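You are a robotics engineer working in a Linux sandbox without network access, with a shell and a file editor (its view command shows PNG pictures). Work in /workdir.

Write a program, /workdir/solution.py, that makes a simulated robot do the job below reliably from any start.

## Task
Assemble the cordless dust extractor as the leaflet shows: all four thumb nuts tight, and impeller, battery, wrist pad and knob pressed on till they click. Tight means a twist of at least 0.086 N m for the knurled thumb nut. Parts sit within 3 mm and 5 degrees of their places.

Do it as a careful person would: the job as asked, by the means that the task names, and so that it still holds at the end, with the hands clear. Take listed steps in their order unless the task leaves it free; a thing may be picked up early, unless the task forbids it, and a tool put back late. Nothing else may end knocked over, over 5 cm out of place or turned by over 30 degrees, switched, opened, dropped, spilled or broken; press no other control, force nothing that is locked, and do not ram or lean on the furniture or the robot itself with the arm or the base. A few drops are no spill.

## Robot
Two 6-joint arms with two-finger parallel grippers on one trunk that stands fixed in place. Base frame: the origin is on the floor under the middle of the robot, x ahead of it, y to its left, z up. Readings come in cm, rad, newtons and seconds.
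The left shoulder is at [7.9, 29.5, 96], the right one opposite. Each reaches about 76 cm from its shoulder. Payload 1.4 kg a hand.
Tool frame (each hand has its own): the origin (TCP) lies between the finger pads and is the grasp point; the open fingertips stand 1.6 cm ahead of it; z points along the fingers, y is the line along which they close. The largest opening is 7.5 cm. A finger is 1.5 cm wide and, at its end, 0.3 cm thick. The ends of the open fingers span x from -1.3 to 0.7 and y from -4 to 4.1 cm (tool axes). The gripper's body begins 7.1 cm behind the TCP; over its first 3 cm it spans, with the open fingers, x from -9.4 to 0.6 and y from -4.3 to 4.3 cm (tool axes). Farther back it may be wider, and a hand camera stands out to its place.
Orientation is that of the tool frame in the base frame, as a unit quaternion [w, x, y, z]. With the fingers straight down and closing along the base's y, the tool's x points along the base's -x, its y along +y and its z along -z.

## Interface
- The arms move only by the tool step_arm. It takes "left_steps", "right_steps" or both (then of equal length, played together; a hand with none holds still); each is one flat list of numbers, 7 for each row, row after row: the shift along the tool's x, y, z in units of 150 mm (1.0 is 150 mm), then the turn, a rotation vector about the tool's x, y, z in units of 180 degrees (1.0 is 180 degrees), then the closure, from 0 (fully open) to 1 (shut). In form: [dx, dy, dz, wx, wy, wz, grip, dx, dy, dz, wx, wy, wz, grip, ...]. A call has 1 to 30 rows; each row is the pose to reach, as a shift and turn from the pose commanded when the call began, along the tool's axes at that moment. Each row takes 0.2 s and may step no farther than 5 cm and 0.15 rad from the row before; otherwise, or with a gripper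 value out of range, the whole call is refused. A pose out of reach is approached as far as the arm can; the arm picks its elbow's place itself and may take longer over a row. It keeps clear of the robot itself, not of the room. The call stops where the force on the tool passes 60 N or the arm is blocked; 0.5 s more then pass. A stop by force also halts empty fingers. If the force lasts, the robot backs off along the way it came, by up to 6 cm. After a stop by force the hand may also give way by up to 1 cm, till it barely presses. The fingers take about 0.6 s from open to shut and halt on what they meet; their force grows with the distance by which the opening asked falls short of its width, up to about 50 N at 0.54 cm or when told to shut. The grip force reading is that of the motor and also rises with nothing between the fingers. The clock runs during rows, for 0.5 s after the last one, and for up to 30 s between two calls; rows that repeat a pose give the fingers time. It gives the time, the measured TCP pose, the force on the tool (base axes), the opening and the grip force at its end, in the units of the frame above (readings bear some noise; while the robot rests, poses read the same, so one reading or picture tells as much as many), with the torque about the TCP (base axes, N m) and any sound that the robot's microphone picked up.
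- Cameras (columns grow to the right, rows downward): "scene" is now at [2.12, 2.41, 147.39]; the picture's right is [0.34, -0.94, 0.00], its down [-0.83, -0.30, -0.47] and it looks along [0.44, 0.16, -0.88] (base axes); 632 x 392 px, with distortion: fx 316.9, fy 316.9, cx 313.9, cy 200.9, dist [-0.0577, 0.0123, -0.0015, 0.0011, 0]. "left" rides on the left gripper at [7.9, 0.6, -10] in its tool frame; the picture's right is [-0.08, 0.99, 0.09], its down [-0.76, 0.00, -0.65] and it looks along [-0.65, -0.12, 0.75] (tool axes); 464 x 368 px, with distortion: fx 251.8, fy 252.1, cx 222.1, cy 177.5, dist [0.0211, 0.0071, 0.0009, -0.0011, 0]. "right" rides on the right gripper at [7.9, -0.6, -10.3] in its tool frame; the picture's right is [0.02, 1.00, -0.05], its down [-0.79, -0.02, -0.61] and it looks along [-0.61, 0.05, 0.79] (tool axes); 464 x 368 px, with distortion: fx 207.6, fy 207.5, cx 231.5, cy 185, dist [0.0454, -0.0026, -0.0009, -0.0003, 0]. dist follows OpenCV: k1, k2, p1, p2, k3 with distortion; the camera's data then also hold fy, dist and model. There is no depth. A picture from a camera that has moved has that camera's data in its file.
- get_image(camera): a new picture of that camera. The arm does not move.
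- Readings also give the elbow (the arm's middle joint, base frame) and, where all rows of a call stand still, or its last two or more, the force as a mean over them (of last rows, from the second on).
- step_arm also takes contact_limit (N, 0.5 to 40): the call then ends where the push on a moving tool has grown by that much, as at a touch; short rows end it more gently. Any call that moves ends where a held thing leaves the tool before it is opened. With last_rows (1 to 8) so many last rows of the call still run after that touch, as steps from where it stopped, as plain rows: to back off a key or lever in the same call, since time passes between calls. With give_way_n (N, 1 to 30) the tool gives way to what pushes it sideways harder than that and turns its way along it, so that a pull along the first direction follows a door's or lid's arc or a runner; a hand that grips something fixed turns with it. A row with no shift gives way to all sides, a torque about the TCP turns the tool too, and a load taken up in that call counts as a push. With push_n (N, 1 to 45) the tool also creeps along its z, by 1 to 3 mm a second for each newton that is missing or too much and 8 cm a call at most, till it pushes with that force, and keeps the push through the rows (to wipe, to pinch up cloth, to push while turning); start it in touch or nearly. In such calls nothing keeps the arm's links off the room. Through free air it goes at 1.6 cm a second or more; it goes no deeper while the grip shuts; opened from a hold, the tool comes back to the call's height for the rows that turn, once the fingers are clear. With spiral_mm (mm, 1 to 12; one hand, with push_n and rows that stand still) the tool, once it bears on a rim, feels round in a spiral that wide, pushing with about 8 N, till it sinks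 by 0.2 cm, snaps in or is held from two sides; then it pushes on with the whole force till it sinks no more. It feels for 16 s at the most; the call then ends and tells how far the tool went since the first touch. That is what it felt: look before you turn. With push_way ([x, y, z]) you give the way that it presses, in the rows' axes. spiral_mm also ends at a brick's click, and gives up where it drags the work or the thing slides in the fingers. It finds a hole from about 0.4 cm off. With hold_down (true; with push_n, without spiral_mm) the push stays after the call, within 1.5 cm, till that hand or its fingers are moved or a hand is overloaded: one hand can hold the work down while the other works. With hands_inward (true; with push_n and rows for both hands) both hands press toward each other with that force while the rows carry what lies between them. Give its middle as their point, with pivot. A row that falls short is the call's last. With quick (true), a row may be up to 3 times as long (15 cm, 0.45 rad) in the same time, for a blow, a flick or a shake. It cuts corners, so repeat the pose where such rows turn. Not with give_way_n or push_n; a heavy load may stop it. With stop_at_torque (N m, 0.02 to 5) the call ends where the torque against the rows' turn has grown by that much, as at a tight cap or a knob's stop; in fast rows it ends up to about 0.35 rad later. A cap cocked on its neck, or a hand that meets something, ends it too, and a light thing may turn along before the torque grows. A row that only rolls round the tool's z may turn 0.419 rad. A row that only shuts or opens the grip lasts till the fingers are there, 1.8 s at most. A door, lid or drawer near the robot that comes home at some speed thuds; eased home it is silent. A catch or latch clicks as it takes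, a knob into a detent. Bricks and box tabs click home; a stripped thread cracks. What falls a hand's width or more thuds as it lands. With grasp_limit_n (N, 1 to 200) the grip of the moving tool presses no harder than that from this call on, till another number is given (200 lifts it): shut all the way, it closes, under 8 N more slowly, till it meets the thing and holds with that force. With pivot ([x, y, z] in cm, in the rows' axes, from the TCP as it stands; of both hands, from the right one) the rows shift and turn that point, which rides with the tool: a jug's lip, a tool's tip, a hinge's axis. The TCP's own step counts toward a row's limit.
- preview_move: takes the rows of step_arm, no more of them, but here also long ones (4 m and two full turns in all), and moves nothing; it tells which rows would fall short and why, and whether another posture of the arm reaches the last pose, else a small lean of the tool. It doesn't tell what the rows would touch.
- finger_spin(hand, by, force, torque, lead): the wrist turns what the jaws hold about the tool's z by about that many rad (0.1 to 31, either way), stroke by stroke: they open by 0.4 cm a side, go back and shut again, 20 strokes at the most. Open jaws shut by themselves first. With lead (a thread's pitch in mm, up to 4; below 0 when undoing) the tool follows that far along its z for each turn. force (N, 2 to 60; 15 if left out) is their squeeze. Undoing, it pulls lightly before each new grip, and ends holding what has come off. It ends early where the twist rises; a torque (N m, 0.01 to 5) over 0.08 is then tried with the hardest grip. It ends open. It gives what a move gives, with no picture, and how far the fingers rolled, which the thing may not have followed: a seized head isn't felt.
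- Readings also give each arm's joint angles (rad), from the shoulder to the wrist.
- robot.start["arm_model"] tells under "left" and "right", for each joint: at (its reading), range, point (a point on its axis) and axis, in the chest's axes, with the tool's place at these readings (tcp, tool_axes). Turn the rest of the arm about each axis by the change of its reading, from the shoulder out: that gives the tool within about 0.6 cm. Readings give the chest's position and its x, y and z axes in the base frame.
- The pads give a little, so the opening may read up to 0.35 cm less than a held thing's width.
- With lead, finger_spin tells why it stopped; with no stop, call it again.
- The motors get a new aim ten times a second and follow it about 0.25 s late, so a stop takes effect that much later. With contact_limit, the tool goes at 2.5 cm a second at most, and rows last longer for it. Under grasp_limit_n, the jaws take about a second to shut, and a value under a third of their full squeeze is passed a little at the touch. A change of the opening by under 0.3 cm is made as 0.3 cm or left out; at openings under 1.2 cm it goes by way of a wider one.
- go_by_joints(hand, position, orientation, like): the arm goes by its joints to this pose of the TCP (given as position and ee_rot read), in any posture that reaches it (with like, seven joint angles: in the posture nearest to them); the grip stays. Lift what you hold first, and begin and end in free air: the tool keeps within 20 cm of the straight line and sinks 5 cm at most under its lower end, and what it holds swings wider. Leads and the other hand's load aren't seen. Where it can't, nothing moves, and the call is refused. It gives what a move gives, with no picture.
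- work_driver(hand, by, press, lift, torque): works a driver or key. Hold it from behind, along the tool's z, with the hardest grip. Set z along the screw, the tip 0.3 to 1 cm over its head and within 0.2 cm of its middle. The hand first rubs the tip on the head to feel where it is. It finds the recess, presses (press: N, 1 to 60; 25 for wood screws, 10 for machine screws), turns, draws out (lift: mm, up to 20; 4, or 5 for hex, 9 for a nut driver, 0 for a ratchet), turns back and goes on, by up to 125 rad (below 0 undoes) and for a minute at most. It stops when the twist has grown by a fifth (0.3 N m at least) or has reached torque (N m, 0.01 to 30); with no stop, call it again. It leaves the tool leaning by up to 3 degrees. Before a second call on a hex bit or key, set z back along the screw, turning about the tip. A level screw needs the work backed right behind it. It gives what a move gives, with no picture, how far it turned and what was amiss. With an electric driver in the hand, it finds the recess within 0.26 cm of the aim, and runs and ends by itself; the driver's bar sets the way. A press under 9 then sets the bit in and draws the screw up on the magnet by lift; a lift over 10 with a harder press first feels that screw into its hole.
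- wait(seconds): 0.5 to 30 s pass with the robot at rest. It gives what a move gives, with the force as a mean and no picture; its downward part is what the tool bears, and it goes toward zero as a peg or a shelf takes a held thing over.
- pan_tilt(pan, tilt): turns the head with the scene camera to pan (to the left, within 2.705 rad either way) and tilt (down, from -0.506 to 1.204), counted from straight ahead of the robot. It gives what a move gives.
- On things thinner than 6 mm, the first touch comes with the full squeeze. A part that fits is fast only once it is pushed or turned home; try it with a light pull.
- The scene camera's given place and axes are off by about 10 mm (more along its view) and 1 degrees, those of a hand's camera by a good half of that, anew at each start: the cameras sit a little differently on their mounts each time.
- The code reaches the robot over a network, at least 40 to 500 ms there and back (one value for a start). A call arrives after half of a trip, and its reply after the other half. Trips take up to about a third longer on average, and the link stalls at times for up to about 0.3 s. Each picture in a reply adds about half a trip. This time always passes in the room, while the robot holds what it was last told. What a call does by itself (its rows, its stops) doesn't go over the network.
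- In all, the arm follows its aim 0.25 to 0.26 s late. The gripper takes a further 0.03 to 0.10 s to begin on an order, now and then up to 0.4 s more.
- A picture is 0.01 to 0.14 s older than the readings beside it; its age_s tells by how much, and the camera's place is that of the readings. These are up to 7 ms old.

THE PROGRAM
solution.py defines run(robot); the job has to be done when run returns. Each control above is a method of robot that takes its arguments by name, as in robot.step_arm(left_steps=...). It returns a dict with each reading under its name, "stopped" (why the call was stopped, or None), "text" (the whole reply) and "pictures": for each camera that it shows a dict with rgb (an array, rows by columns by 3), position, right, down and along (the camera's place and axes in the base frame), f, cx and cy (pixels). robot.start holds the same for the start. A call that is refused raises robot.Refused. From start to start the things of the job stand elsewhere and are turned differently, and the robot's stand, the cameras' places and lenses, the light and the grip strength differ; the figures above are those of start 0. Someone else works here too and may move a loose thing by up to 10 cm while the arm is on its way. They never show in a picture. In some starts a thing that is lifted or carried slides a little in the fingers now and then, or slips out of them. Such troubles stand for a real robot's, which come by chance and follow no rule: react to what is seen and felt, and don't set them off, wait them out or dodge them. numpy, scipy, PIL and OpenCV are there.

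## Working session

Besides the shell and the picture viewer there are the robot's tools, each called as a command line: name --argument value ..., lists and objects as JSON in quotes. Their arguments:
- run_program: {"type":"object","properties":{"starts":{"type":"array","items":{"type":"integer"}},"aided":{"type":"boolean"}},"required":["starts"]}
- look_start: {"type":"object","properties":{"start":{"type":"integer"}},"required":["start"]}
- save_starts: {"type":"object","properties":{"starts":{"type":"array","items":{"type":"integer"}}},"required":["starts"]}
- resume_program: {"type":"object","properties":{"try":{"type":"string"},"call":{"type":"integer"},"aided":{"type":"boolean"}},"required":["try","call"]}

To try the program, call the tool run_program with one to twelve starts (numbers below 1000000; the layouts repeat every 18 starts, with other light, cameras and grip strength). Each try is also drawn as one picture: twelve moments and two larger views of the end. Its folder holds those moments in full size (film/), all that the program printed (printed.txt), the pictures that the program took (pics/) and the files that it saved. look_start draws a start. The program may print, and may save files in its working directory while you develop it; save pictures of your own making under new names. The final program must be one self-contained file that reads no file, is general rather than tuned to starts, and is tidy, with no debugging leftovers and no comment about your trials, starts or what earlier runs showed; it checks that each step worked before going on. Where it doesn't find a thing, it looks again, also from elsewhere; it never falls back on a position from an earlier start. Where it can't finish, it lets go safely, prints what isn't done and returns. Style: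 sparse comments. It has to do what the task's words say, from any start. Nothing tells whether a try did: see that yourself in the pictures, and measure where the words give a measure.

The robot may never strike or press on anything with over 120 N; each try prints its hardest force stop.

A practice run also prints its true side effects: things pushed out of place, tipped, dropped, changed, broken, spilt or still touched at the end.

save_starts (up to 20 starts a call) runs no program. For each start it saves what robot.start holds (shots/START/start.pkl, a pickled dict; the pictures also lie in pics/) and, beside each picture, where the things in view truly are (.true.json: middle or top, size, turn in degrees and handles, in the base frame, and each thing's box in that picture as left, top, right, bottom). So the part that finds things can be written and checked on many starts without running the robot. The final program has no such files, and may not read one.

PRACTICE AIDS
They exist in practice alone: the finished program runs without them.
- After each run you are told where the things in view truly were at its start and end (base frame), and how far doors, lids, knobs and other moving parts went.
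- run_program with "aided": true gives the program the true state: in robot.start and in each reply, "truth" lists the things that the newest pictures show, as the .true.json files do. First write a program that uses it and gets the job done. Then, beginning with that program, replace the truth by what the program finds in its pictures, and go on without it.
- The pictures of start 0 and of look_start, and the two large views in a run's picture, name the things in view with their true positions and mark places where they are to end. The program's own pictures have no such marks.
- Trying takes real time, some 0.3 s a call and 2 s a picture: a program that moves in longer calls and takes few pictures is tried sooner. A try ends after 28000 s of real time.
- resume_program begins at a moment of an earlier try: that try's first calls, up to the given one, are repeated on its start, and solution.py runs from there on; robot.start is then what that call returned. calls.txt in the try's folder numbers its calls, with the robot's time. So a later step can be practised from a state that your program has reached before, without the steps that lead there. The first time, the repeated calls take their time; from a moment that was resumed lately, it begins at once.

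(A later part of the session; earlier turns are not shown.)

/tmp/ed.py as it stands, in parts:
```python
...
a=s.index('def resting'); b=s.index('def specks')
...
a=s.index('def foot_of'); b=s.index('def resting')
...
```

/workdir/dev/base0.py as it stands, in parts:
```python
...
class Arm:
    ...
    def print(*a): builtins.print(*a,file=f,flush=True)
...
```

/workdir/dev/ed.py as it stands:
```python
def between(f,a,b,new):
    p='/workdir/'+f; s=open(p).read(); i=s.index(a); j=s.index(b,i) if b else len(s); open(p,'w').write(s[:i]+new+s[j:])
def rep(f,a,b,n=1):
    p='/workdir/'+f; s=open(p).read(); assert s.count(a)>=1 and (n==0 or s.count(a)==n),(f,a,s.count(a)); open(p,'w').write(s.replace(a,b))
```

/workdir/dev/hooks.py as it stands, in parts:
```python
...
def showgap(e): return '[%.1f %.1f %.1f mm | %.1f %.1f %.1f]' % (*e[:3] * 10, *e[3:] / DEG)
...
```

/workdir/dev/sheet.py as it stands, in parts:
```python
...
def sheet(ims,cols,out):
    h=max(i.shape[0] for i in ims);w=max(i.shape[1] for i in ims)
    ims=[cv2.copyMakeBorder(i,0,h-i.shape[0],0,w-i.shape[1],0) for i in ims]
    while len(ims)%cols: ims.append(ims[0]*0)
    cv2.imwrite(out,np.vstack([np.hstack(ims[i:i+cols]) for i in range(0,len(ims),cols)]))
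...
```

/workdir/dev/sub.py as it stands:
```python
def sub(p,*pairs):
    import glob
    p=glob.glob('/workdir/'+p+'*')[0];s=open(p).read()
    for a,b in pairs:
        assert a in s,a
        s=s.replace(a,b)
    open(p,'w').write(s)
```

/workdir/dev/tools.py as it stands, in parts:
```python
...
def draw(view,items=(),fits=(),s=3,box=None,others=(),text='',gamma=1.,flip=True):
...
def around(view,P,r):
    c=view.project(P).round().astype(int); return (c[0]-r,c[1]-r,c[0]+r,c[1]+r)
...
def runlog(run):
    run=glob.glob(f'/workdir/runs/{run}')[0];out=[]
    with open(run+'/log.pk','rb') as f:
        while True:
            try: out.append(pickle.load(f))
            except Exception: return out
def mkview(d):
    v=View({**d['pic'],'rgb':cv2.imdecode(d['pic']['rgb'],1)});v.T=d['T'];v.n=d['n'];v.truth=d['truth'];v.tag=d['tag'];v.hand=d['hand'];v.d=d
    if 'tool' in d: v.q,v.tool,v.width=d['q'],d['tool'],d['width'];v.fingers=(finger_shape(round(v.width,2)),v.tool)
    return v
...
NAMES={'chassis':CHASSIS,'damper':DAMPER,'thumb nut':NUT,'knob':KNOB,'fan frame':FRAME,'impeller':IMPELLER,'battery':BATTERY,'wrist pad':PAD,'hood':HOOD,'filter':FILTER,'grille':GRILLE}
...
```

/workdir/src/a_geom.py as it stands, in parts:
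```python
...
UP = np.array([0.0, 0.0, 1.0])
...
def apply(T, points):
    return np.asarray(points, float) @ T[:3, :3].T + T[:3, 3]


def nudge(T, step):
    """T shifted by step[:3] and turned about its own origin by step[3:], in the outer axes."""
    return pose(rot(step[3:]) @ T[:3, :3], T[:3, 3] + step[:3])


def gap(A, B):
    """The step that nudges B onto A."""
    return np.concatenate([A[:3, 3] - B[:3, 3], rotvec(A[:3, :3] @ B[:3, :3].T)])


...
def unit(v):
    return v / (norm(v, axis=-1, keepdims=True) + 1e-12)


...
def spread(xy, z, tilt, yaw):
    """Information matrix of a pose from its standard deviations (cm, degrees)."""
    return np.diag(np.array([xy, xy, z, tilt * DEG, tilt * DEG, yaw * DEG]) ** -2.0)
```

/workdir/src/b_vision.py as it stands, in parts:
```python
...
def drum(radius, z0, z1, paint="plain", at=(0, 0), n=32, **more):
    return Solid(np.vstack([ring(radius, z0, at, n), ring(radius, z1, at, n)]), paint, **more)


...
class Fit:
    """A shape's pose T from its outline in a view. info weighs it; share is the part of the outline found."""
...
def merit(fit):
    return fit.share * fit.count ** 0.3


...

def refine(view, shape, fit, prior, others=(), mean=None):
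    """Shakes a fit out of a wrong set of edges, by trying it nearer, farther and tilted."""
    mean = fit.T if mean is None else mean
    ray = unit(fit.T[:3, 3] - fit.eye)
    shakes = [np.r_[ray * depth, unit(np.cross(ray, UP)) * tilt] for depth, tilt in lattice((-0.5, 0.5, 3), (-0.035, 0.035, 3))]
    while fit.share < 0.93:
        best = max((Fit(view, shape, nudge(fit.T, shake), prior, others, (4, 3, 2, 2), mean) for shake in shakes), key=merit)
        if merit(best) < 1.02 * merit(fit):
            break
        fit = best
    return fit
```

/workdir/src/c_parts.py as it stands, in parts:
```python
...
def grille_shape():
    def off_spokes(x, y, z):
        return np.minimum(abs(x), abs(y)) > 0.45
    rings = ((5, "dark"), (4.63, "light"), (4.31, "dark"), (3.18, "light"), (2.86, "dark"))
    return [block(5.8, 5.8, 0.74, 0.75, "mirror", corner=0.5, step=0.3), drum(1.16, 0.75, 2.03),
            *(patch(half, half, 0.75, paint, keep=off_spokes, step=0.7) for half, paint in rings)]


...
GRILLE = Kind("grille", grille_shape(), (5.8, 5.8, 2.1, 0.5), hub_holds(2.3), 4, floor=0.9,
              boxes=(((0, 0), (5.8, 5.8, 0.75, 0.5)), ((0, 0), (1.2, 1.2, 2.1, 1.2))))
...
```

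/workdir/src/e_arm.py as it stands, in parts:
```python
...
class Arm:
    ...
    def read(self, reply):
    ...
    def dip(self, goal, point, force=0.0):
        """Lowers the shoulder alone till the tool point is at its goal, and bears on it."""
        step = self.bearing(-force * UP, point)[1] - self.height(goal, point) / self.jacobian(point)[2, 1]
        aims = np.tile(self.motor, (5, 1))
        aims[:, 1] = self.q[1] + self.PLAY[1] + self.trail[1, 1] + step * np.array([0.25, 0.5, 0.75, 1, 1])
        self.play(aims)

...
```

```bash
cd /workdir && cat dev/tools.py dev/ed.py dev/lg dev/multi dev/dryall; ls dev runs; cat dev/dry.py | head -80
```

```text
import glob,pickle,json,sys,os,time
for f in sorted(glob.glob('/workdir/src/[a-y]_*.py')): exec(compile(open(f).read(),f,'exec'))
exec(open('/workdir/dev/sheet.py').read())
np.set_printoptions(suppress=True,linewidth=200,precision=3)
def load(p): return pickle.load(open(p,'rb'))
def draw(view,items=(),fits=(),s=3,box=None,others=(),text='',gamma=1.,flip=True):
    H,W=view.rgb.shape[:2]
    x0,y0,x1,y1=box if box is not None else (0,0,W,H)
    M=np.array([[s,0,-s*x0+(s-1)/2],[0,s,-s*y0+(s-1)/2]],float)
    im=cv2.warpAffine(view.rgb[:,:,::-1],M,(int((x1-x0)*s),int((y1-y0)*s)),flags=cv2.INTER_CUBIC)
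    im=(255*(np.clip(im,0,255)/255)**gamma).astype(np.uint8)
    def dot(p,c):
        q=(M@np.r_[p,1])*16
        if abs(q).max()<1e6: cv2.circle(im,(int(q[0]),int(q[1])),14,c,-1,cv2.LINE_AA,4)
    for k,(shape,T) in enumerate(items):
        p,n,_=outline(view,shape,T,others)
        for a in view.project(apply(T,p)): dot(a,[(0,255,255),(255,0,255),(255,255,0)][k%3])
    for f in fits:
        if not hasattr(f,'points'): continue
        for a,m,t in zip(view.project(apply(f.T,f.points)),f.miss,f.trust): dot(a,(0,255,0) if abs(m)<.9 and t>.2 else (0,0,255))
    if flip: im=im[::-1,::-1].copy()
    cv2.putText(im,text,(3,14),0,.5,(0,0,0),3,cv2.LINE_AA);cv2.putText(im,text,(3,14),0,.5,(0,255,255),1,cv2.LINE_AA)
    return im
def around(view,P,r):
    c=view.project(P).round().astype(int); return (c[0]-r,c[1]-r,c[0]+r,c[1]+r)
def rectify(view,T,z,hx,hy,s=40,grid=True,gamma=1.):
    xs=np.arange(-hx,hx,1/s);ys=-np.arange(-hy,hy,1/s)
    X,Y=np.meshgrid(xs,ys);im=view.sample(view.project(apply(T,np.dstack([X,Y,X*0+z]))))
    im=(255*(np.clip(im[:,:,::-1],0,255)/255)**gamma).astype(np.uint8).copy()
    if grid:
        for x in range(-int(hx),int(hx)+1):
            for y in range(-int(hy),int(hy)+1): cv2.circle(im,(int(round((x+hx)*s)),int(round((hy-y)*s))),2 if x%5==0 and y%5==0 else 1,(0,0,255),-1)
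    return im
def tpose(t): return pose(rot_z(t['yaw']*DEG),[*t['centre'][:2],t['foot_top_z'][0]])
def true_things(s):
    seen={}
    for f in glob.glob(f'/workdir/shots/{s}/pics/*.true.json'):
        for t in json.load(open(f))['things']: seen[(t['name'],tuple(t['centre']))]=t
    return list(seen.values())
def true_of(s,name): return [t for t in true_things(s) if name in t['name']]
from scipy.spatial import cKDTree
def tune(make,P,free,obs,prior,iters=4,reaches=(3,2),bias=True,verbose=True):
    """obs: list of [view,T,others]; make(P)->shape"""
    P=dict(P)
    for it in range(iters):
        S=make(P);Sk=[make({**P,k:P[k]+.02}) for k in free];n=len(free)+1
        H=np.zeros((n,n));g=np.zeros(n);ss=[]
        for o in obs:
            v,T,oth=o[:3];f=Fit(v,S,T,prior,oth,reaches,mean=o[3] if len(o)>3 else None)
            if f.count<10: continue
            o[1]=T=f.T;at=v.project(apply(T,f.points));nn=f.normal;W=apply(T,f.points)
            sl=(((v.project(W+1e-3*np.eye(3)[:,None])-at)*nn).sum(2)/1e-3).T;J=np.c_[sl,np.cross(W-T[:3,3],sl)]
            w=f.trust/(1+(f.miss/(.35*reaches[-1]))**2)**2;D=[]
            for s in Sk:
                p2,n2,_=outline(v,s,T,oth);a2=v.project(apply(T,p2))
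                d,i=cKDTree(np.c_[a2,n2*12]).query(np.c_[at,nn*12]);D.append(((a2[i]-at)*nn).sum(1));w=w*(d<3.5)*(abs(D[-1])<.8)*((nn*n2[i]).sum(1)>.999)
            D=np.array([x/.02 for x in D]+[np.ones(len(at))]).T
            A=J.T@(J*w[:,None])+prior*.3;B=J.T@(D*w[:,None]);C=D.T@(D*w[:,None])
            H+=C-B.T@np.linalg.solve(A,B);g+=D.T@(w*f.miss)-B.T@np.linalg.solve(A,J.T@(w*f.miss));ss.append((np.median(abs(f.miss)),f.share))
        H+=np.eye(n)*20;H[-1,-1]+=0 if bias else 1e9
        d=np.linalg.solve(H+np.diag(np.diag(H))*1e-4,g);d[:-1]=np.clip(d[:-1],-.2,.2)
        for k,x in zip(free,d): P[k]+=x
        if verbose: print(it,np.mean(ss,0),'bias',d[-1].round(3),{k:round(float(P[k]),3) for k in free} if it==iters-1 else np.abs(d[:-1]).max().round(3))
    return P
def calset(run):
    L=load(f'/workdir/runs/{run}/log.pkl');out=[]
    for i in range(len(L)):
        if L[i][0] in('cal','finger'):
            h,qc,r=L[i-1][1];side=1 if h=='left' else -1
            out.append(dict(tag=L[i][0],h=h,side=side,qc=qc,q=read_joints(h,side,r),w=r[h+'_grip_width'],pic=L[i][1]['pictures'][h]))
    return out
def oldcal(s,h):
    a=load('/workdir/dev/cals.pkl')[s,h];c=Calibration(a[0],a[1]);c.x=a[2];c.cov=a[3];return c
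exec(open('/workdir/dev/hooks.py').read())
def runlog(run):
    run=glob.glob(f'/workdir/runs/{run}')[0];out=[]
    with open(run+'/log.pk','rb') as f:
        while True:
            try: out.append(pickle.load(f))
            except Exception: return out
def mkview(d):
    v=View({**d['pic'],'rgb':cv2.imdecode(d['pic']['rgb'],1)});v.T=d['T'];v.n=d['n'];v.truth=d['truth'];v.tag=d['tag'];v.hand=d['hand'];v.d=d
    if 'tool' in d: v.q,v.tool,v.width=d['q'],d['tool'],d['width'];v.fingers=(finger_shape(round(v.width,2)),v.tool)
    return v
def views(run,tag=None,ns=None): return [mkview(d) for d in runlog(run) if d['kind']=='view' and (tag is None or d['tag']==tag) and (ns is None or d['n'] in ns)]
def film(run,ns,out='v/a.png',cols=3,r=None,size=480,gamma=.75,at=(0,0,1.4)):
    L=runlog(run);ims=[]
    for n in ns:
        v=[mkview(d) for d in L if d['kind']=='view' and d['n']==n][0]
        F=[type('F',(),d) for d in L if d['kind']=='fit' and d['n']==n]
        if r and hasattr(v,'tool'): ims.append(draw(v,fits=F,s=size/2/r,box=around(v,apply(v.tool,at),r),text=f'{n} {v.tag}',gamma=gamma))
        else: ims.append(draw(v,fits=F,s=size/v.size[0],text=f'{n} {v.tag}',gamma=gamma,flip=hasattr(v,'tool')))
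    sheet(ims,cols,'/workdir/'+out)
class Fake:
    Refused=Exception
    def __init__(s,n=0): s.start=load(f'/workdir/shots/{n}/start.pkl')
def say(*a): print(*[round(float(x),2) if isinstance(x,(float,np.floating)) else x for x in a])
def keep(*a,**k): pass

NAMES={'chassis':CHASSIS,'damper':DAMPER,'thumb nut':NUT,'knob':KNOB,'fan frame':FRAME,'impeller':IMPELLER,'battery':BATTERY,'wrist pad':PAD,'hood':HOOD,'filter':FILTER,'grille':GRILLE}
def surveyed(run,cls=None):
    H=restore(Fake(),cls or Eyes,run+'/cp_cal'); V=[v for v in views(run) if v.tag in ('','cal','survey')]; seen={}
    for v in V:
        if v.hand!='scene': H.arms[v.hand=='right'].place(v)
        for t in v.truth or []:
            if not any(n==t['name'] and norm(np.subtract(c,t['centre']))<1 for n,c in seen): seen[t['name'],tuple(t['centre'])]=t
    W=H.chassis.T@inv(tpose(truth_of('chassis',list(seen.values()))[0]))
    return H,V,[(k,apply(W,t['centre']),t['tilt'],t) for t in seen.values() for n,k in NAMES.items() if n in t['name']]
def middle_of(k,T): return Thing(k,T).middle
def between(f,a,b,new):
    p='/workdir/'+f; s=open(p).read(); i=s.index(a); j=s.index(b,i) if b else len(s); open(p,'w').write(s[:i]+new+s[j:])
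def rep(f,a,b,n=1):
    p='/workdir/'+f; s=open(p).read(); assert s.count(a)>=1 and (n==0 or s.count(a)==n),(f,a,s.count(a)); open(p,'w').write(s.replace(a,b))
#!/bin/bash
# lg RUN FROM TO [pattern]
awk -v a=$2 -v b=$3 '$1>=a && $1<=b' /workdir/runs/$1/out.txt | grep -E "${4:-STEP|PICK|PECK|CONFIRM|TROUBLE|FAILED|CRASH|SEEK|STAND|SET DOWN|!!|TWIST|TIGHTEN|press|DRAG|RAKE}" | sed 's/np.float64//g; s/  */ /g; s/-0\.0 /0 /g; s/ 0\.0 / 0 /g; s/ mm//g; s/thumb //' | cut -c1-${W:-150}
#!/usr/bin/env python3
# multi RUN start:n,n start:n [size=] [r=] [cols=]
import sys; A=sys.argv[1:]; exec(open('/workdir/dev/tools.py').read())
o=dict(size=330,r=0,cols=4); ims=[]
for a in A[1:]:
    if '=' in a: o[a.split('=')[0]]=int(a.split('=')[1])
for a in A[1:]:
    if ':' not in a: continue
    s,ns=a.split(':'); L=runlog(f'{A[0]}_*start{s}')
    for n in map(int,ns.split(',')):
        v=[mkview(d) for d in L if d['kind']=='view' and d['n']==n][0]; F=[type('F',(),d) for d in L if d['kind']=='fit' and d['n']==n]; r=o['r']
        if r: ims.append(draw(v,fits=F,s=o['size']/2/r,box=around(v,apply(v.tool,(0,0,2)),r),text=f'{s}:{n} {v.tag}',gamma=.75))
        else: ims.append(draw(v,fits=F,s=o['size']/v.size[0],text=f'{s}:{n} {v.tag}',gamma=.75,flip=hasattr(v,'tool')))
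sheet(ims,o['cols'],'/workdir/v/a.png')
#!/bin/bash
cd /workdir; export OMP_NUM_THREADS=1 OPENBLAS_NUM_THREADS=1; echo ${@:-$(seq 0 16)} | tr ' ' '\n' | xargs -P2 -n1 python3 dev/dry.py 2>&1 | sort -n
dev:
base0.py
build.sh
cals.pkl
common.py
dry.py
dryall
e1.py
e2.py
e3.py
e4.py
e5.py
e6.py
ed.py
ev_small.py
extras.pkl
film
full.py
hooks.py
kin_check.py
layouts.pkl
lg
maps.py
multi
shapes.py
sheet.py
sub.py
tools.py
track

runs:
002_start0
003_start4
004_start4
005_start4
006_start14
006_start9
007_start14
007_start9
008_start11
008_start12
008_start6
008_start7
009_start11
010_start11
010_start9
011_start11
012_start11
012_start9
013_start11
014_start11
015_start11
015_start6
015_start9
016_start18
016_start19
016_start20
016_start21
016_start22
016_start23
016_start24
016_start25
016_start26
016_start28
016_start31
016_start33
017_start0
017_start12
017_start19
017_start20
017_start22
017_start24
017_start31
017_start32
017_start34
017_start8
018_start1
018_start11
018_start6
018_start8
019_start1
019_start11
019_start13
019_start15
019_start16
019_start3
019_start4
019_start9
020_start9
021_start9
exec(open('/workdir/dev/tools.py').read())
OUT=[]
def say(*a):
    if a[0]=='PICK': OUT.append('%s%d%s'%(a[2][0].upper(),round(a[5]),'*'*int(a[6])+'^'*(sys._getframe(1).f_locals['hold'].lift>0))); CUR[0]=sys._getframe(1).f_locals['hold']
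    elif a[0]=='DRAG': OUT[-1]='drag(%.0f y%.0f)'%(float(a[3][1:6]),float(a[3].split('y')[1][:-1]))
    elif a[0]=='PECK' and sys._getframe(1).f_locals['arm'].q[2]<.8: OUT.append('e%.2f'%sys._getframe(1).f_locals['arm'].q[2])
    elif a[0]=='  dipped' and sys._getframe(1).f_locals['arm'].q[2]<.7: OUT.append('pe%.2f'%sys._getframe(1).f_locals['arm'].q[2])
    elif a[0]=='SET DOWN': OUT.append('>down')
    elif a[0]=='STAND UP': OUT.append('standup(%.0f)'%a[1])
    elif a[0]=='RAKE': OUT.append('rake%s'%(a[1:],))
    elif a[0]=='TIGHTEN': OUT.append('t%s%d:%.1f'%(a[1][0].upper(),a[2],a[3]))
    elif a[0]=='TROUBLE': OUT.append('!!'+str(a[1]))
    elif a[0]=='travel' and a[4]>.8: OUT.append('short%.1f'%a[4])
def follow(s,path,opening=None,extra=0):
    s.q=s.motor=s.aim=np.array(path[-1]); s.twist=.4 if NOW[0] and NOW[0].turned>41 else .06; s.reply={s.hand+'_grasp_force':0,s.hand+'_wrist_force':0}
    if opening is not None: s.width=s.opening=opening
def grip(s,opening,squeeze=200): s.opening=opening; s.width=opening or CUR[0].width
def dip(s,goal,point,force=0):
    q=s.q.copy(); q[1]-=s.height(goal,point)/s.jacobian(point)[2,1]; follow(s,[q]); s.sounds.append('snap')
Arm.follow=follow; Arm.grip=grip; Arm.dip=dip; Arm.play=Arm.ease=lambda *a,**k:None
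def trim(s,goal,point,tol): d=s.landing(goal,point)[1]; d[1]=0; follow(s,[s.q+d])
Arm.trim=trim
CUR=[None]; NOW=[None]
class Dry(Job):
    def look(s,arm): return type('V',(),dict(tool=arm.tool))
    def sight_base(s,*a,**k): pass
    sight_loose=sight_held=take_stock=sight_base
    def sits(s,*a): return True
    def tighten(s,nut): NOW[0]=nut; CUR[0]=NUT.holds[0]; Job.tighten(s,nut); NOW[0]=None
    def lose(s,t,p):
        tilt=round(tilt_of(t.T)/(np.pi/2))*np.pi/2; t.T=shift(*t.middle[:2],s.level)@tipped(t.kind,tilt,np.arctan2(t.T[1,2],t.T[0,2]))
def world(n,rng):
    H=Dry(Fake(n)); B,tr=load('/workdir/dev/layouts.pkl')[n]; H.board=Thing(BOARD,B)
    for t in tr:
        for nm,k in NAMES.items():
            if nm in t['name']:
                T=tpose(t)
                if k.small and t['tilt']>15: T=shift(*T[:2,3],tpose(truth_of('chassis',tr)[0])[2,3]-.9)@tipped(k,t['tilt']*DEG,yaw_of(B)+np.pi)
                H.things.append(Thing(k,T))
    H.chassis=[t for t in H.things if t.kind is CHASSIS][0]; H.chassis.seat=np.eye(4); H.board.T[2,3]=H.chassis.T[2,3]-.9
    for t in H.things:
        if not t.kind.small and t is not H.chassis and t.T[2,3]<H.level-.3: t.T=resting(t.kind,t.T,t.T[:3,3]+50*UP,H.board.T,.1)[-1]
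    for nm,T in load('/workdir/dev/extras.pkl').get(n,[]):
        if nm=='knob' and not H.loose(KNOB): H.things.append(Thing(KNOB,H.board.T@T))
    for a in H.arms: follow(a,[a.cal.joints(H.rest(a.side))])
    return H
if __name__=='__main__':
  for n in map(int,sys.argv[1:]):
    H=world(n%18,np.random.default_rng(n)); DEV['patience']=0; line=[]; t0=time.time()
    for st in STEPS:
        OUT.clear(); CUR[0]=st.kind
        if not H.loose(st.kind): line.append(st.kind.name[-4:]+' -'); continue
        H.missing=lambda k:False
        try: H.do(st)
        except Trouble as e:
            for a in H.arms:
                if a.held: a.held.grip=None; a.held=None
            t=H.loose(st.kind)[0]; t.seat=st.seat; t.T=H.chassis.T@st.seat
        line.append(st.kind.name[-4:]+' '+' '.join(OUT))
    print(n,'(%.0f %.0f y%.0f)'%(*H.chassis.T[:2,3],yaw_of(H.chassis.T)/DEG),'%.0fs'%(time.time()-t0),'|'.join(line).replace('mper ','').replace(' nut ','').replace('cannot be got at','NOGET').replace('the ','').replace('thumb',''),flush=True)
```

View /workdir/start0/pics/000_scene.png

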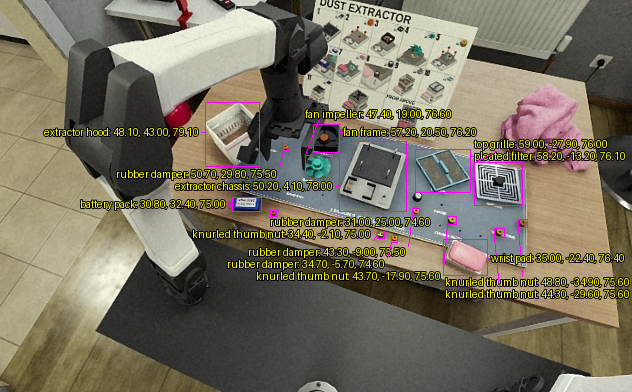

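```bash
cd /workdir && for s in 1 3 4 9 11 13 15 16; do echo "== $s"; grep -E "loose|held|CONFIRM" runs/019_start$s/out.txt | grep -E "filter|grille|hood" | sed 's/np.float64//g; s/  */ /g; s/ mm//' | awk '{printf "%s %s %s %s %s; ", substr($2,1,1),$3,substr($4,1,1),$5,$6} END {print ""}'; done; for r in 016 017 018; do for d in runs/${r}_*; do n=$(grep -cE "(loose|held).*(filter|grille)" $d/out.txt); echo -n "$d:$n "; done; done
```

```text
== 1
l 224 h (0.99, 278,; l 225 h (0.91, 249,; l 226 h (0.91, 239,; h 227 h 0.94 200; h 228 h 0.91 193; C 230 h (0.91, 257,; l 231 f (0.81, 276,; l 232 f (0.77, 258,; h 233 f 0.72 214; h 234 f 0.74 222; h 235 f 0.73 217; h 236 f 0.77 228; C 238 f (0.44, 141,; C 239 f (0.53, 163,; C 240 f (0.59, 188,; C 242 f (0.54, 161,; C 243 f (0.41, 118,; C 278 f (0.51, 160,; C 279 f (0.58, 184,; C 314 f (0.52, 155,; C 315 f (0.58, 183,; 
== 3

== 4

== 9

== 11

== 13

== 15

== 16
l 237 h (0.95, 350,; l 238 h (0.9, 305,; h 239 h 0.83 212; h 240 h 0.97 247; h 241 h 0.97 248; h 242 h 0.97 247; C 244 h (0.89, 336,; l 245 f (0.66, 231,; l 246 f (0.8, 275,; l 247 f (0.92, 312,; h 248 f 0.93 296; h 249 f 0.93 294; C 251 f (0.97, 268,; l 252 g (0.77, 261,; l 253 g (0.77, 249,; l 254 g (0.77, 251,; h 255 g 0.75 238; h 256 g 0.65 207; h 258 g 0.65 208; h 259 g 0.65 207; h 261 g 0.67 211; h 262 g 0.67 213; h 264 g 0.63 198; h 265 g 0.66 208; h 266 g 0.66 208; h 268 g 0.63 194; h 269 g 0.66 205; h 271 g 0.72 222; h 272 g 0.73 226; 
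runs/016_start18:0 runs/016_start19:0 runs/016_start20:0 runs/016_start21:0 runs/016_start22:0 runs/016_start23:0 runs/016_start24:0 runs/016_start25:0 runs/016_start26:0 runs/016_start28:0 runs/016_start31:0 runs/016_start33:0 runs/017_start0:0 runs/017_start12:0 runs/017_start19:0 runs/017_start20:0 runs/017_start22:0 runs/017_start24:0 runs/017_start31:0 runs/017_start32:0 runs/017_start34:0 runs/017_start8:0 runs/018_start1:0 runs/018_start11:87 runs/018_start6:0 runs/018_start8:0 
```

```bash
cd /workdir && dev/multi 019 1:231,233,238 16:252,256,272 size=460 cols=3; grep -E "loose|held|CONFIRM" runs/018_start11/out.txt | grep -E "filter|grille|hood" | sed 's/np.float64//g; s/  */ /g; s/ mm//' | awk '{printf "%s %s %s %s; ", substr($2,1,1),$3,substr($4,1,1),$5} END {print ""}'; for d in runs/0{08,09,10,11,12,13,14,15}_*; do n=$(grep -cE "(loose|held).*(filter|grille)" $d/out.txt 2>/dev/null); echo -n "$d:$n "; done
```

```text
l 392 h (0.94,; l 393 h (0.91,; h 394 h 0.94; h 395 h 0.96; h 396 h 0.95; h 398 h 0.96; h 399 h 0.93; h 400 h 0.95; h 401 h 0.95; h 403 h 0.95; h 404 h 0.96; h 405 h 0.95; C 407 h (0.94,; l 408 f (0.97,; l 409 f (0.92,; h 411 f 0.94; h 412 f 0.93; h 413 f 0.88; h 414 f 0.82; h 415 f 0.82; h 416 f 0.88; h 418 f 0.94; h 419 f 0.73; h 420 f 0.9; h 421 f 0.93; h 422 f 0.94; h 423 f 0.82; C 426 f (0.94,; C 427 f (0.85,; l 429 f (0.97,; l 430 f (0.97,; l 431 f (0.93,; l 432 f (0.89,; l 433 f (0.94,; l 434 f (0.93,; h 436 f 0.93; h 437 f 0.9; h 438 f 0.92; h 439 f 0.93; h 440 f 0.77; h 441 f 0.77; C 444 f (0.91,; C 445 f (0.87,; l 447 f (0.93,; l 448 f (0.89,; l 449 f (0.88,; l 450 f (0.94,; l 451 f (0.95,; l 452 f (0.96,; h 454 f 0.93; h 455 f 0.77; h 456 f 0.81; h 457 f 0.81; h 458 f 0.8; h 459 f 0.88; h 461 f 0.91; h 462 f 0.82; h 463 f 0.74; h 464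 f 0.68; h 465 f 0.81; h 466 f 0.9; C 469 f (0.93,; C 470 f (0.87,; l 472 f (0.95,; l 473 f (0.94,; l 474 f (0.93,; l 475 f (0.92,; l 476 f (0.9,; l 477 f (0.89,; h 480 f 0.88; h 481 f 0.92; h 482 f 0.94; h 483 f 0.91; h 484 f 0.95; h 485 f 0.93; h 487 f 0.9; h 488 f 0.93; h 489 f 0.93; h 490 f 0.94; h 491 f 0.93; h 492 f 0.94; h 494 f 0.92; h 495 f 0.78; h 496 f 0.71; h 497 f 0.73; h 498 f 0.73; h 499 f 0.74; h 501 f 0.79; h 502 f 0.79; h 504 f 0.76; h 505 f 0.82; h 506 f 0.78; h 507 f 0.76; h 508 f 0.77; h 509 f 0.77; h 511 f 0.81; h 512 f 0.81; h 514 f 0.76; h 515 f 0.77; h 516 f 0.79; h 517 f 0.78; h 518 f 0.77; h 519 f 0.74; h 521 f 0.78; h 522 f 0.78; h 523 f 0.72; 
runs/008_start11:0 runs/008_start12:0 runs/008_start6:0 runs/008_start7:0 runs/009_start11:0 runs/010_start11:0 runs/010_start9:0 runs/011_start11:0 runs/012_start11:0 runs/012_start9:0 runs/013_start11:0 runs/014_start11:0 runs/015_start11:1 runs/015_start6:4 runs/015_start9:4 
```

View /workdir/v/a.png

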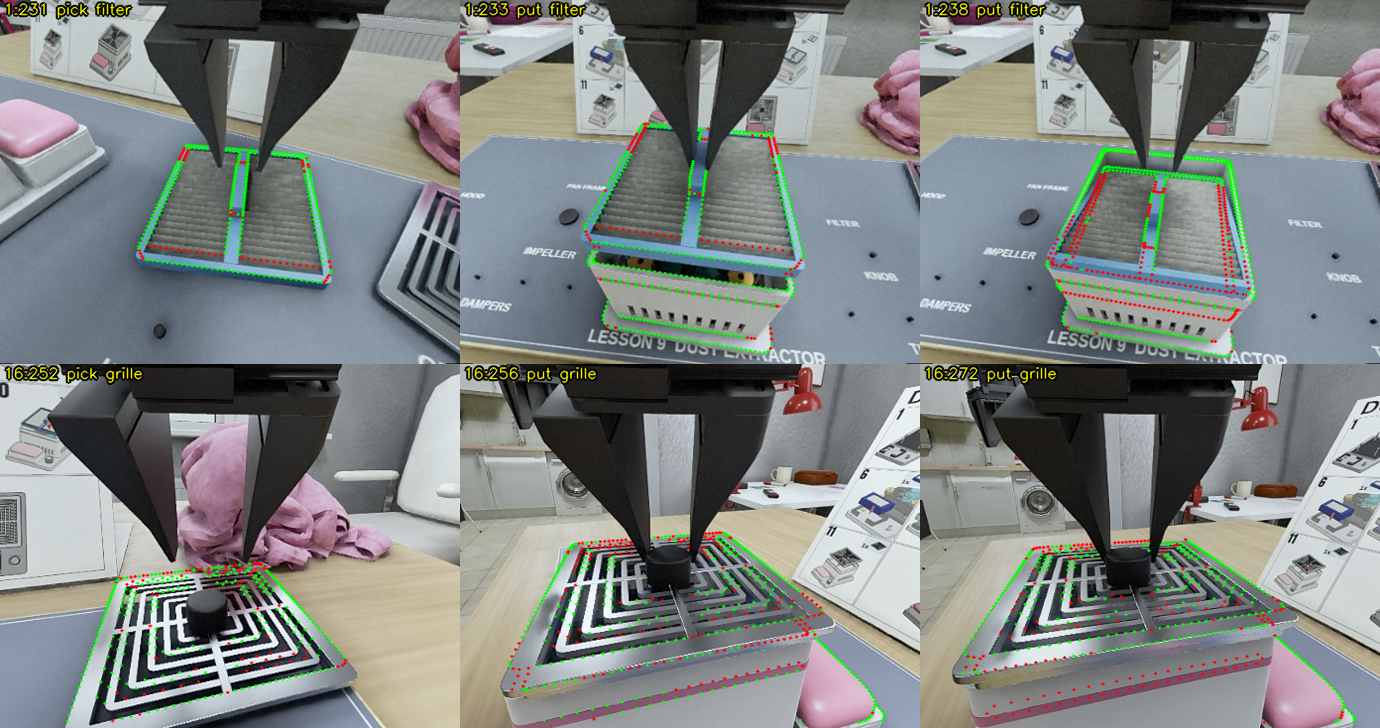

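```bash
cd /workdir && cat > /tmp/p.py <<'EOF'
exec(open('/workdir/dev/ed.py').read())
between('src/b_vision.py','\n\ndef refine(',None,'''
def refine(view, shape, fit, prior, others=(), mean=None):
    """Shakes a fit out of a wrong set of edges, by trying it shifted, nearer, farther, turned and tilted."""
    mean = fit.T if mean is None else mean
    ray = unit(fit.T[:3, 3] - fit.eye)
    across = unit(np.cross(ray, UP))
    ahead, still = np.cross(UP, across), np.zeros(3)
    shakes = [(0.4 * ahead, still), (0.8 * ahead, still), (0.6 * across, still), (0.7 * ray, still),
              (still, 0.05 * across), (0.5 * ray, 0.04 * across), (0.5 * ray, -0.04 * across), (still, 0.07 * UP)]
    while fit.share < 0.9:
        best = max((Fit(view, shape, nudge(fit.T, way * np.hstack(shake)), prior, others, (5, 3, 2, 2), mean)
                    for shake in shakes for way in (1, -1)), key=merit)
        if merit(best) <= 1.02 * merit(fit):
            break
        fit = best
    return fit

''')
rep('src/c_parts.py','drum(1.16, 0.75, 2.03),','drum(1.16, 0.75, 2.03, "dark", step=0.12),')
EOF
python3 /tmp/p.py; cat > /tmp/t.py <<'EOF'
exec(open('/workdir/dev/tools.py').read())
ims=[]
for run,ns in (('019_start1',(231,232,233,236)),('019_start16',(245,246,252,253,255,256,264,272)),('018_start11',(414,419,440,464,496,504,519,523))):
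    L=runlog(run)
    for n in ns:
        v=[mkview(d) for d in L if d['kind']=='view' and d['n']==n][0]
        d=[d for d in L if d['kind']=='fit' and d['n']==n and d['name']!='chassis'][0]; k=NAMES[d['name']]
        pr=spread(1,.5,4,5); t0=time.time()
        f=Fit(v,k.shape,d['T'],pr,[v.fingers],(3,2)); g=refine(v,k.shape,f,pr,[v.fingers])
        print(run,n,k.name,'%.2f %.2f'%(f.share,g.share),showgap(gap(g.T,d['T'])),'%.1fs'%(time.time()-t0))
        if n in (231,233,252,256,272,519): ims.append(draw(v,fits=[g],s=1,text=str(n),gamma=.75))
sheet(ims,3,'/workdir/v/a.png')
EOF
python3 /tmp/t.py
```

```text
019_start1 231 filter 0.82 0.93 [-3.2 -1.0 0.7 mm | 0.6 -1.9 -0.0] 0.2s
019_start1 232 filter 0.78 0.93 [-3.4 -1.0 0.6 mm | 0.6 -1.8 0.1] 0.2s
019_start1 233 filter 0.75 0.96 [-4.2 0.2 0.7 mm | -0.0 -1.7 0.0] 0.2s
019_start1 236 filter 0.77 0.95 [-4.1 0.2 0.2 mm | 0.0 -1.1 -0.0] 0.2s
019_start16 245 filter 0.66 0.93 [-4.7 -0.3 0.7 mm | 0.1 -2.3 -0.1] 0.2s
019_start16 246 filter 0.80 0.92 [-1.7 -0.0 0.2 mm | -0.2 -0.5 0.0] 0.2s
019_start16 252 grille 0.62 0.87 [-7.6 -1.0 0.2 mm | 0.3 -0.3 -0.0] 0.4s
019_start16 253 grille 0.65 0.85 [-7.6 -0.9 0.1 mm | 0.1 -0.2 0.0] 0.4s
019_start16 255 grille 0.65 0.85 [-0.3 -7.6 0.1 mm | 0.2 0.0 0.0] 0.4s
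019_start16 256 grille 0.58 0.83 [-0.3 -6.8 0.3 mm | 1.1 0.2 0.2] 0.4s
019_start16 264 grille 0.55 0.79 [-0.3 -6.8 0.4 mm | 0.9 0.3 0.1] 0.4s
019_start16 272 grille 0.63 0.81 [-0.4 -7.3 0.1 mm | 0.2 0.0 0.1] 0.4s
018_start11 414 filter 0.82 0.82 [-0.0 0.0 0.0 mm | 0.0 0.0 0.0] 0.2s
018_start11 419 filter 0.75 0.75 [-0.2 -0.1 0.3 mm | -0.2 0.2 0.0] 0.2s
018_start11 440 filter 0.77 0.79 [0.1 -0.0 0.1 mm | 0.2 -0.1 -0.0] 0.3s
018_start11 464 filter 0.75 0.75 [-0.4 -0.2 0.4 mm | -0.2 0.3 0.1] 0.2s
018_start11 496 filter 0.76 0.91 [-5.1 -1.0 0.0 mm | 0.4 -1.3 0.2] 0.2s
018_start11 504 filter 0.76 0.93 [-5.9 -1.3 0.1 mm | 0.5 -1.2 0.2] 0.2s
018_start11 519 filter 0.74 0.91 [-6.8 -1.5 -0.5 mm | 0.3 -0.1 0.0] 0.2s
018_start11 523 filter 0.73 0.93 [-7.1 -1.5 -0.3 mm | 0.3 0.1 0.0] 0.2s
```

View /workdir/v/a.png

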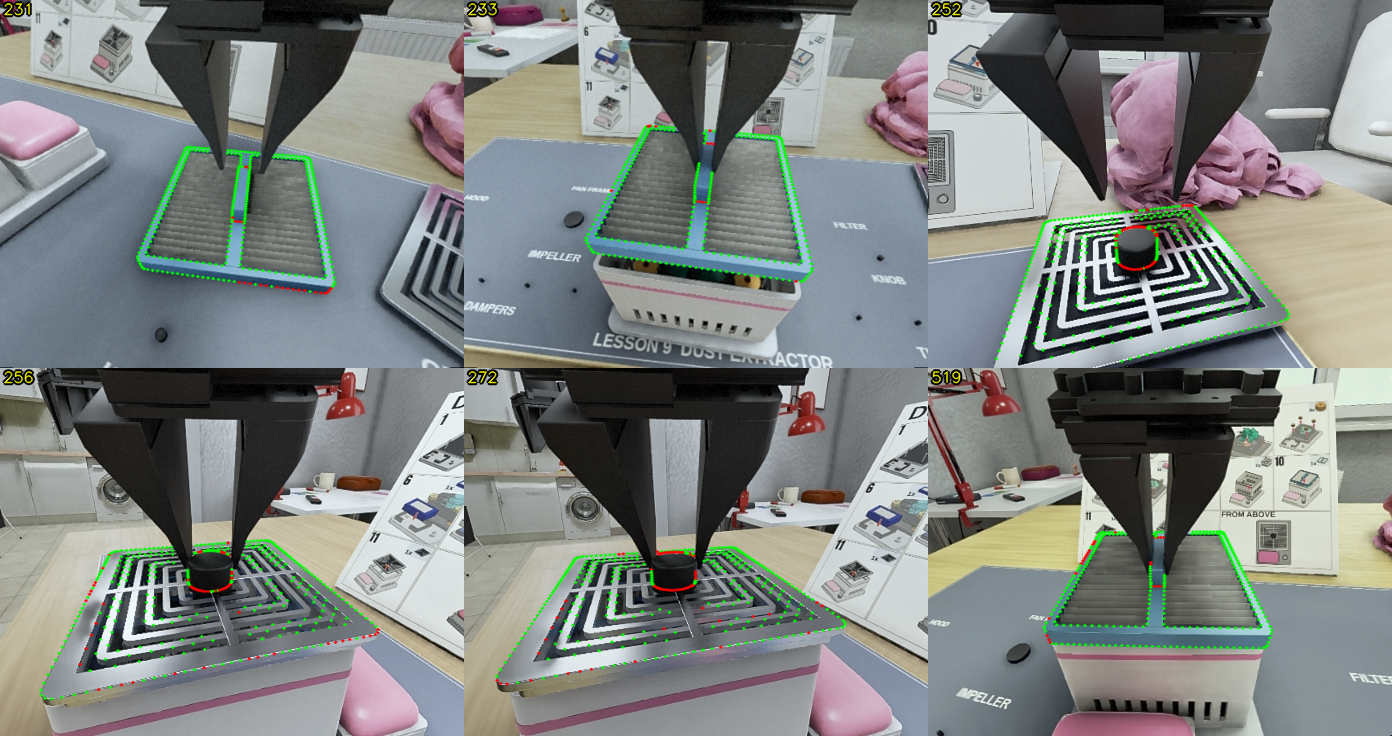

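```bash
cd /workdir && cat > /tmp/t.py <<'EOF'
exec(open('/workdir/dev/tools.py').read())
ims=[]
for run,ns in (('019_start16',(253,256)),('018_start11',(419,464))):
    L=runlog(run)
    for n in ns:
        v=[mkview(d) for d in L if d['kind']=='view' and d['n']==n][0]
        d=[d for d in L if d['kind']=='fit' and d['n']==n and d['name']!='chassis'][0]; k=NAMES[d['name']]
        pr=spread(1,.5,4,5)
        f=Fit(v,k.shape,d['T'],pr,[v.fingers],(3,2)); g=refine(v,k.shape,f,pr,[v.fingers])
        r=45 if k is GRILLE else 140
        ims.append(draw(v,fits=[g],s=225/r,box=around(v,apply(g.T,(0,0,1.3)),r),text=str(n),gamma=.6))
sheet(ims,4,'/workdir/v/a.png')
EOF
python3 /tmp/t.py
```

```text
(no output)
```

View /workdir/v/a.png

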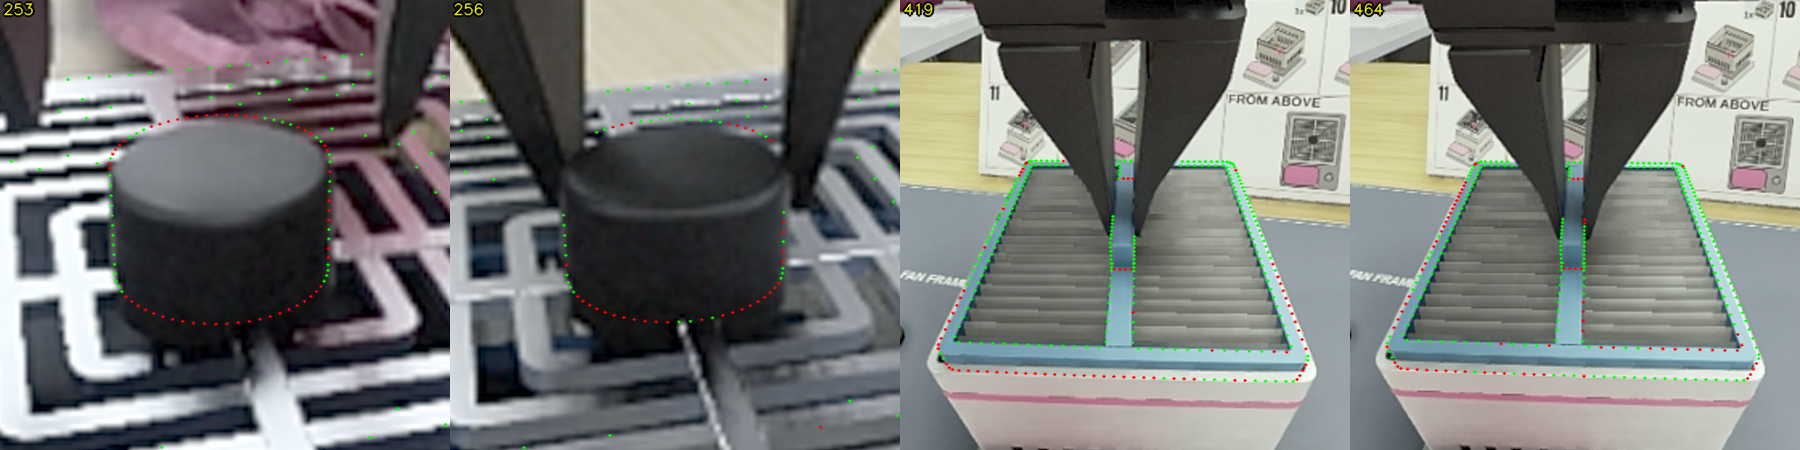

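```bash
cd /workdir && python3 - <<'EOF'
import re,glob,numpy as np
first=[];nl=[];H=[];dip=[]
for f in glob.glob('runs/019_*/out.txt'):
    L=open(f).read().split('\n')
    for i,l in enumerate(L):
        if ' line_up ' in l and i+2<len(L):
            h=float(l.split('height')[1].split()[0])
            if h>2 and 'trim' in L[i+1]:
                m=[float(x) for x in re.findall(r'-?\d+\.\d',L[i+1].split('[')[1])]; first.append(m[:2]+m[3:6])
                j=i+1
                while j<len(L) and 'line_up' not in L[j]: j+=1
                if j<len(L): H.append(float(L[j].split('height')[1].split()[0]))
        if 'dipped' in l: dip.append([float(x) for x in re.findall(r'-?\d+\.\d',l.split('[')[1])])
F=np.array(first); print(len(F),'first miss mm',np.percentile(np.hypot(*F[:,:2].T),[25,50,75,90,99]),'tilt',np.percentile(np.hypot(*F[:,2:4].T),[50,90,99]))
print('height',np.percentile(H,[1,10,50,90,99])); D=np.array(dip); print('dipped',np.percentile(np.hypot(*D[:,:2].T),[50,90,99]),np.percentile(D[:,2],[1,10,50,90,99]))
EOF
W=170 dev/lg 019_start16 130 185 '.' | cut -c1-150 | head -60
```

```text
156 first miss mm [ 0.67082039  1.1531829   1.90050937  4.5262885  15.86659684] tilt [0.2236068  0.53851648 1.39808583]
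height [0.1    0.634  0.86   1.448  3.0346]
dipped [1.07002377 2.14320629 2.76192046] [-3.79  -1.6    0.15   2.6    5.175]
 132.8 base 22 1.0 376 [0.1 -0.7 0.8 | -0.2 -0.2 -0.1]
 132.8 line_up [8.2 -5.6 0 | -2.6 -3.6 0.1] height 3.97 elbow 1.13
 137.4 trim [1.0 -0.4 0 | -0.2 -0.4 -0.2] [-0.17 16.63 0. -4.2 -0.03 -4.33]
 137.4 base 23 1.0 347 [-1.3 1.1 0.1 | -0.1 0 0.1]
 137.4 line_up [-0.1 0.5 0 | -0.1 -0.2 -0.2] height 0.84 elbow 1.2
 140.0 dipped [-0.1 -0.4 -0.7 | 0.2 0.3 0.2]
 142.9 gripped 0.35 23.9 [0.0 0 0 | 0 0 0.0]
 149.9 base 24 0.99 373 [-0.1 -3.9 0.5 | -0.1 -0.1 -1.8]
 149.9 DRAG [3.58 6.18] [-3.54 3.54 0. ] (50.72 0.53 76.69 | -0.1 0.1 y87.0) [16.0 -14.5 -0.2 | -0.1 -0.1 -1.8]
 149.9 PICK stud right (51.50 -3.09 76.69 | -0.1 0.1 y87.0) pitch 24.99 0.0
 149.9 travel left (25.91 47.94 97.65 | 4.7 3.2 y34.4) short 0 ends 2.03 12.91
 155.8 travel right (51.07 -3.30 85.85 | 21.6 10.9 y26.4) short 0 ends 12.74 1.82
 160.8 base 25 1.0 419 [-1.3 1.5 0.2 | 0 0 0.2]
 160.8 line_up [7.4 6.4 0 | 2.2 -3.7 0.4] height 3.81 elbow 1.21
 165.6 trim [0.3 -0.5 0 | -0.3 -0.1 -0.0] [ 0.19 14.53 -0. 0.15 3.68 -0.83]
 165.6 base 26 0.98 367 [-0.3 0.6 0.2 | 0 0.1 -0.2]
 165.6 line_up [-0.1 0 0.0 | -0.2 0 -0.2] height 0.75 elbow 1.29
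 168.3 dipped [0.1 -0.1 0.3 | 0.3 0 0.2]
 171.2 gripped 0.35 23.8 [0.0 0 0.0 | 0 0.0 0.0]
 177.7 base 27 1.0 431 [1.1 -1.5 0.9 | 0.1 0 1.0]
 177.7 DRAG [-3.58 -0.98] [-2.83 2.83 0. ] (49.80 1.83 76.73 | 0 -0.1 y82.9) [15.8 -15.9 0.4 | 0.1 0 1.0]
 177.7 plan 3.45 1.93
 177.7 PICK damper right (36.15 7.20 76.63 | 0 0 y0.2) pitch 19.99 0.0
 177.7 travel right (35.87 6.92 80.84 | 13.8 13.9 y45.1) short 0 ends 1.4 1.67
```

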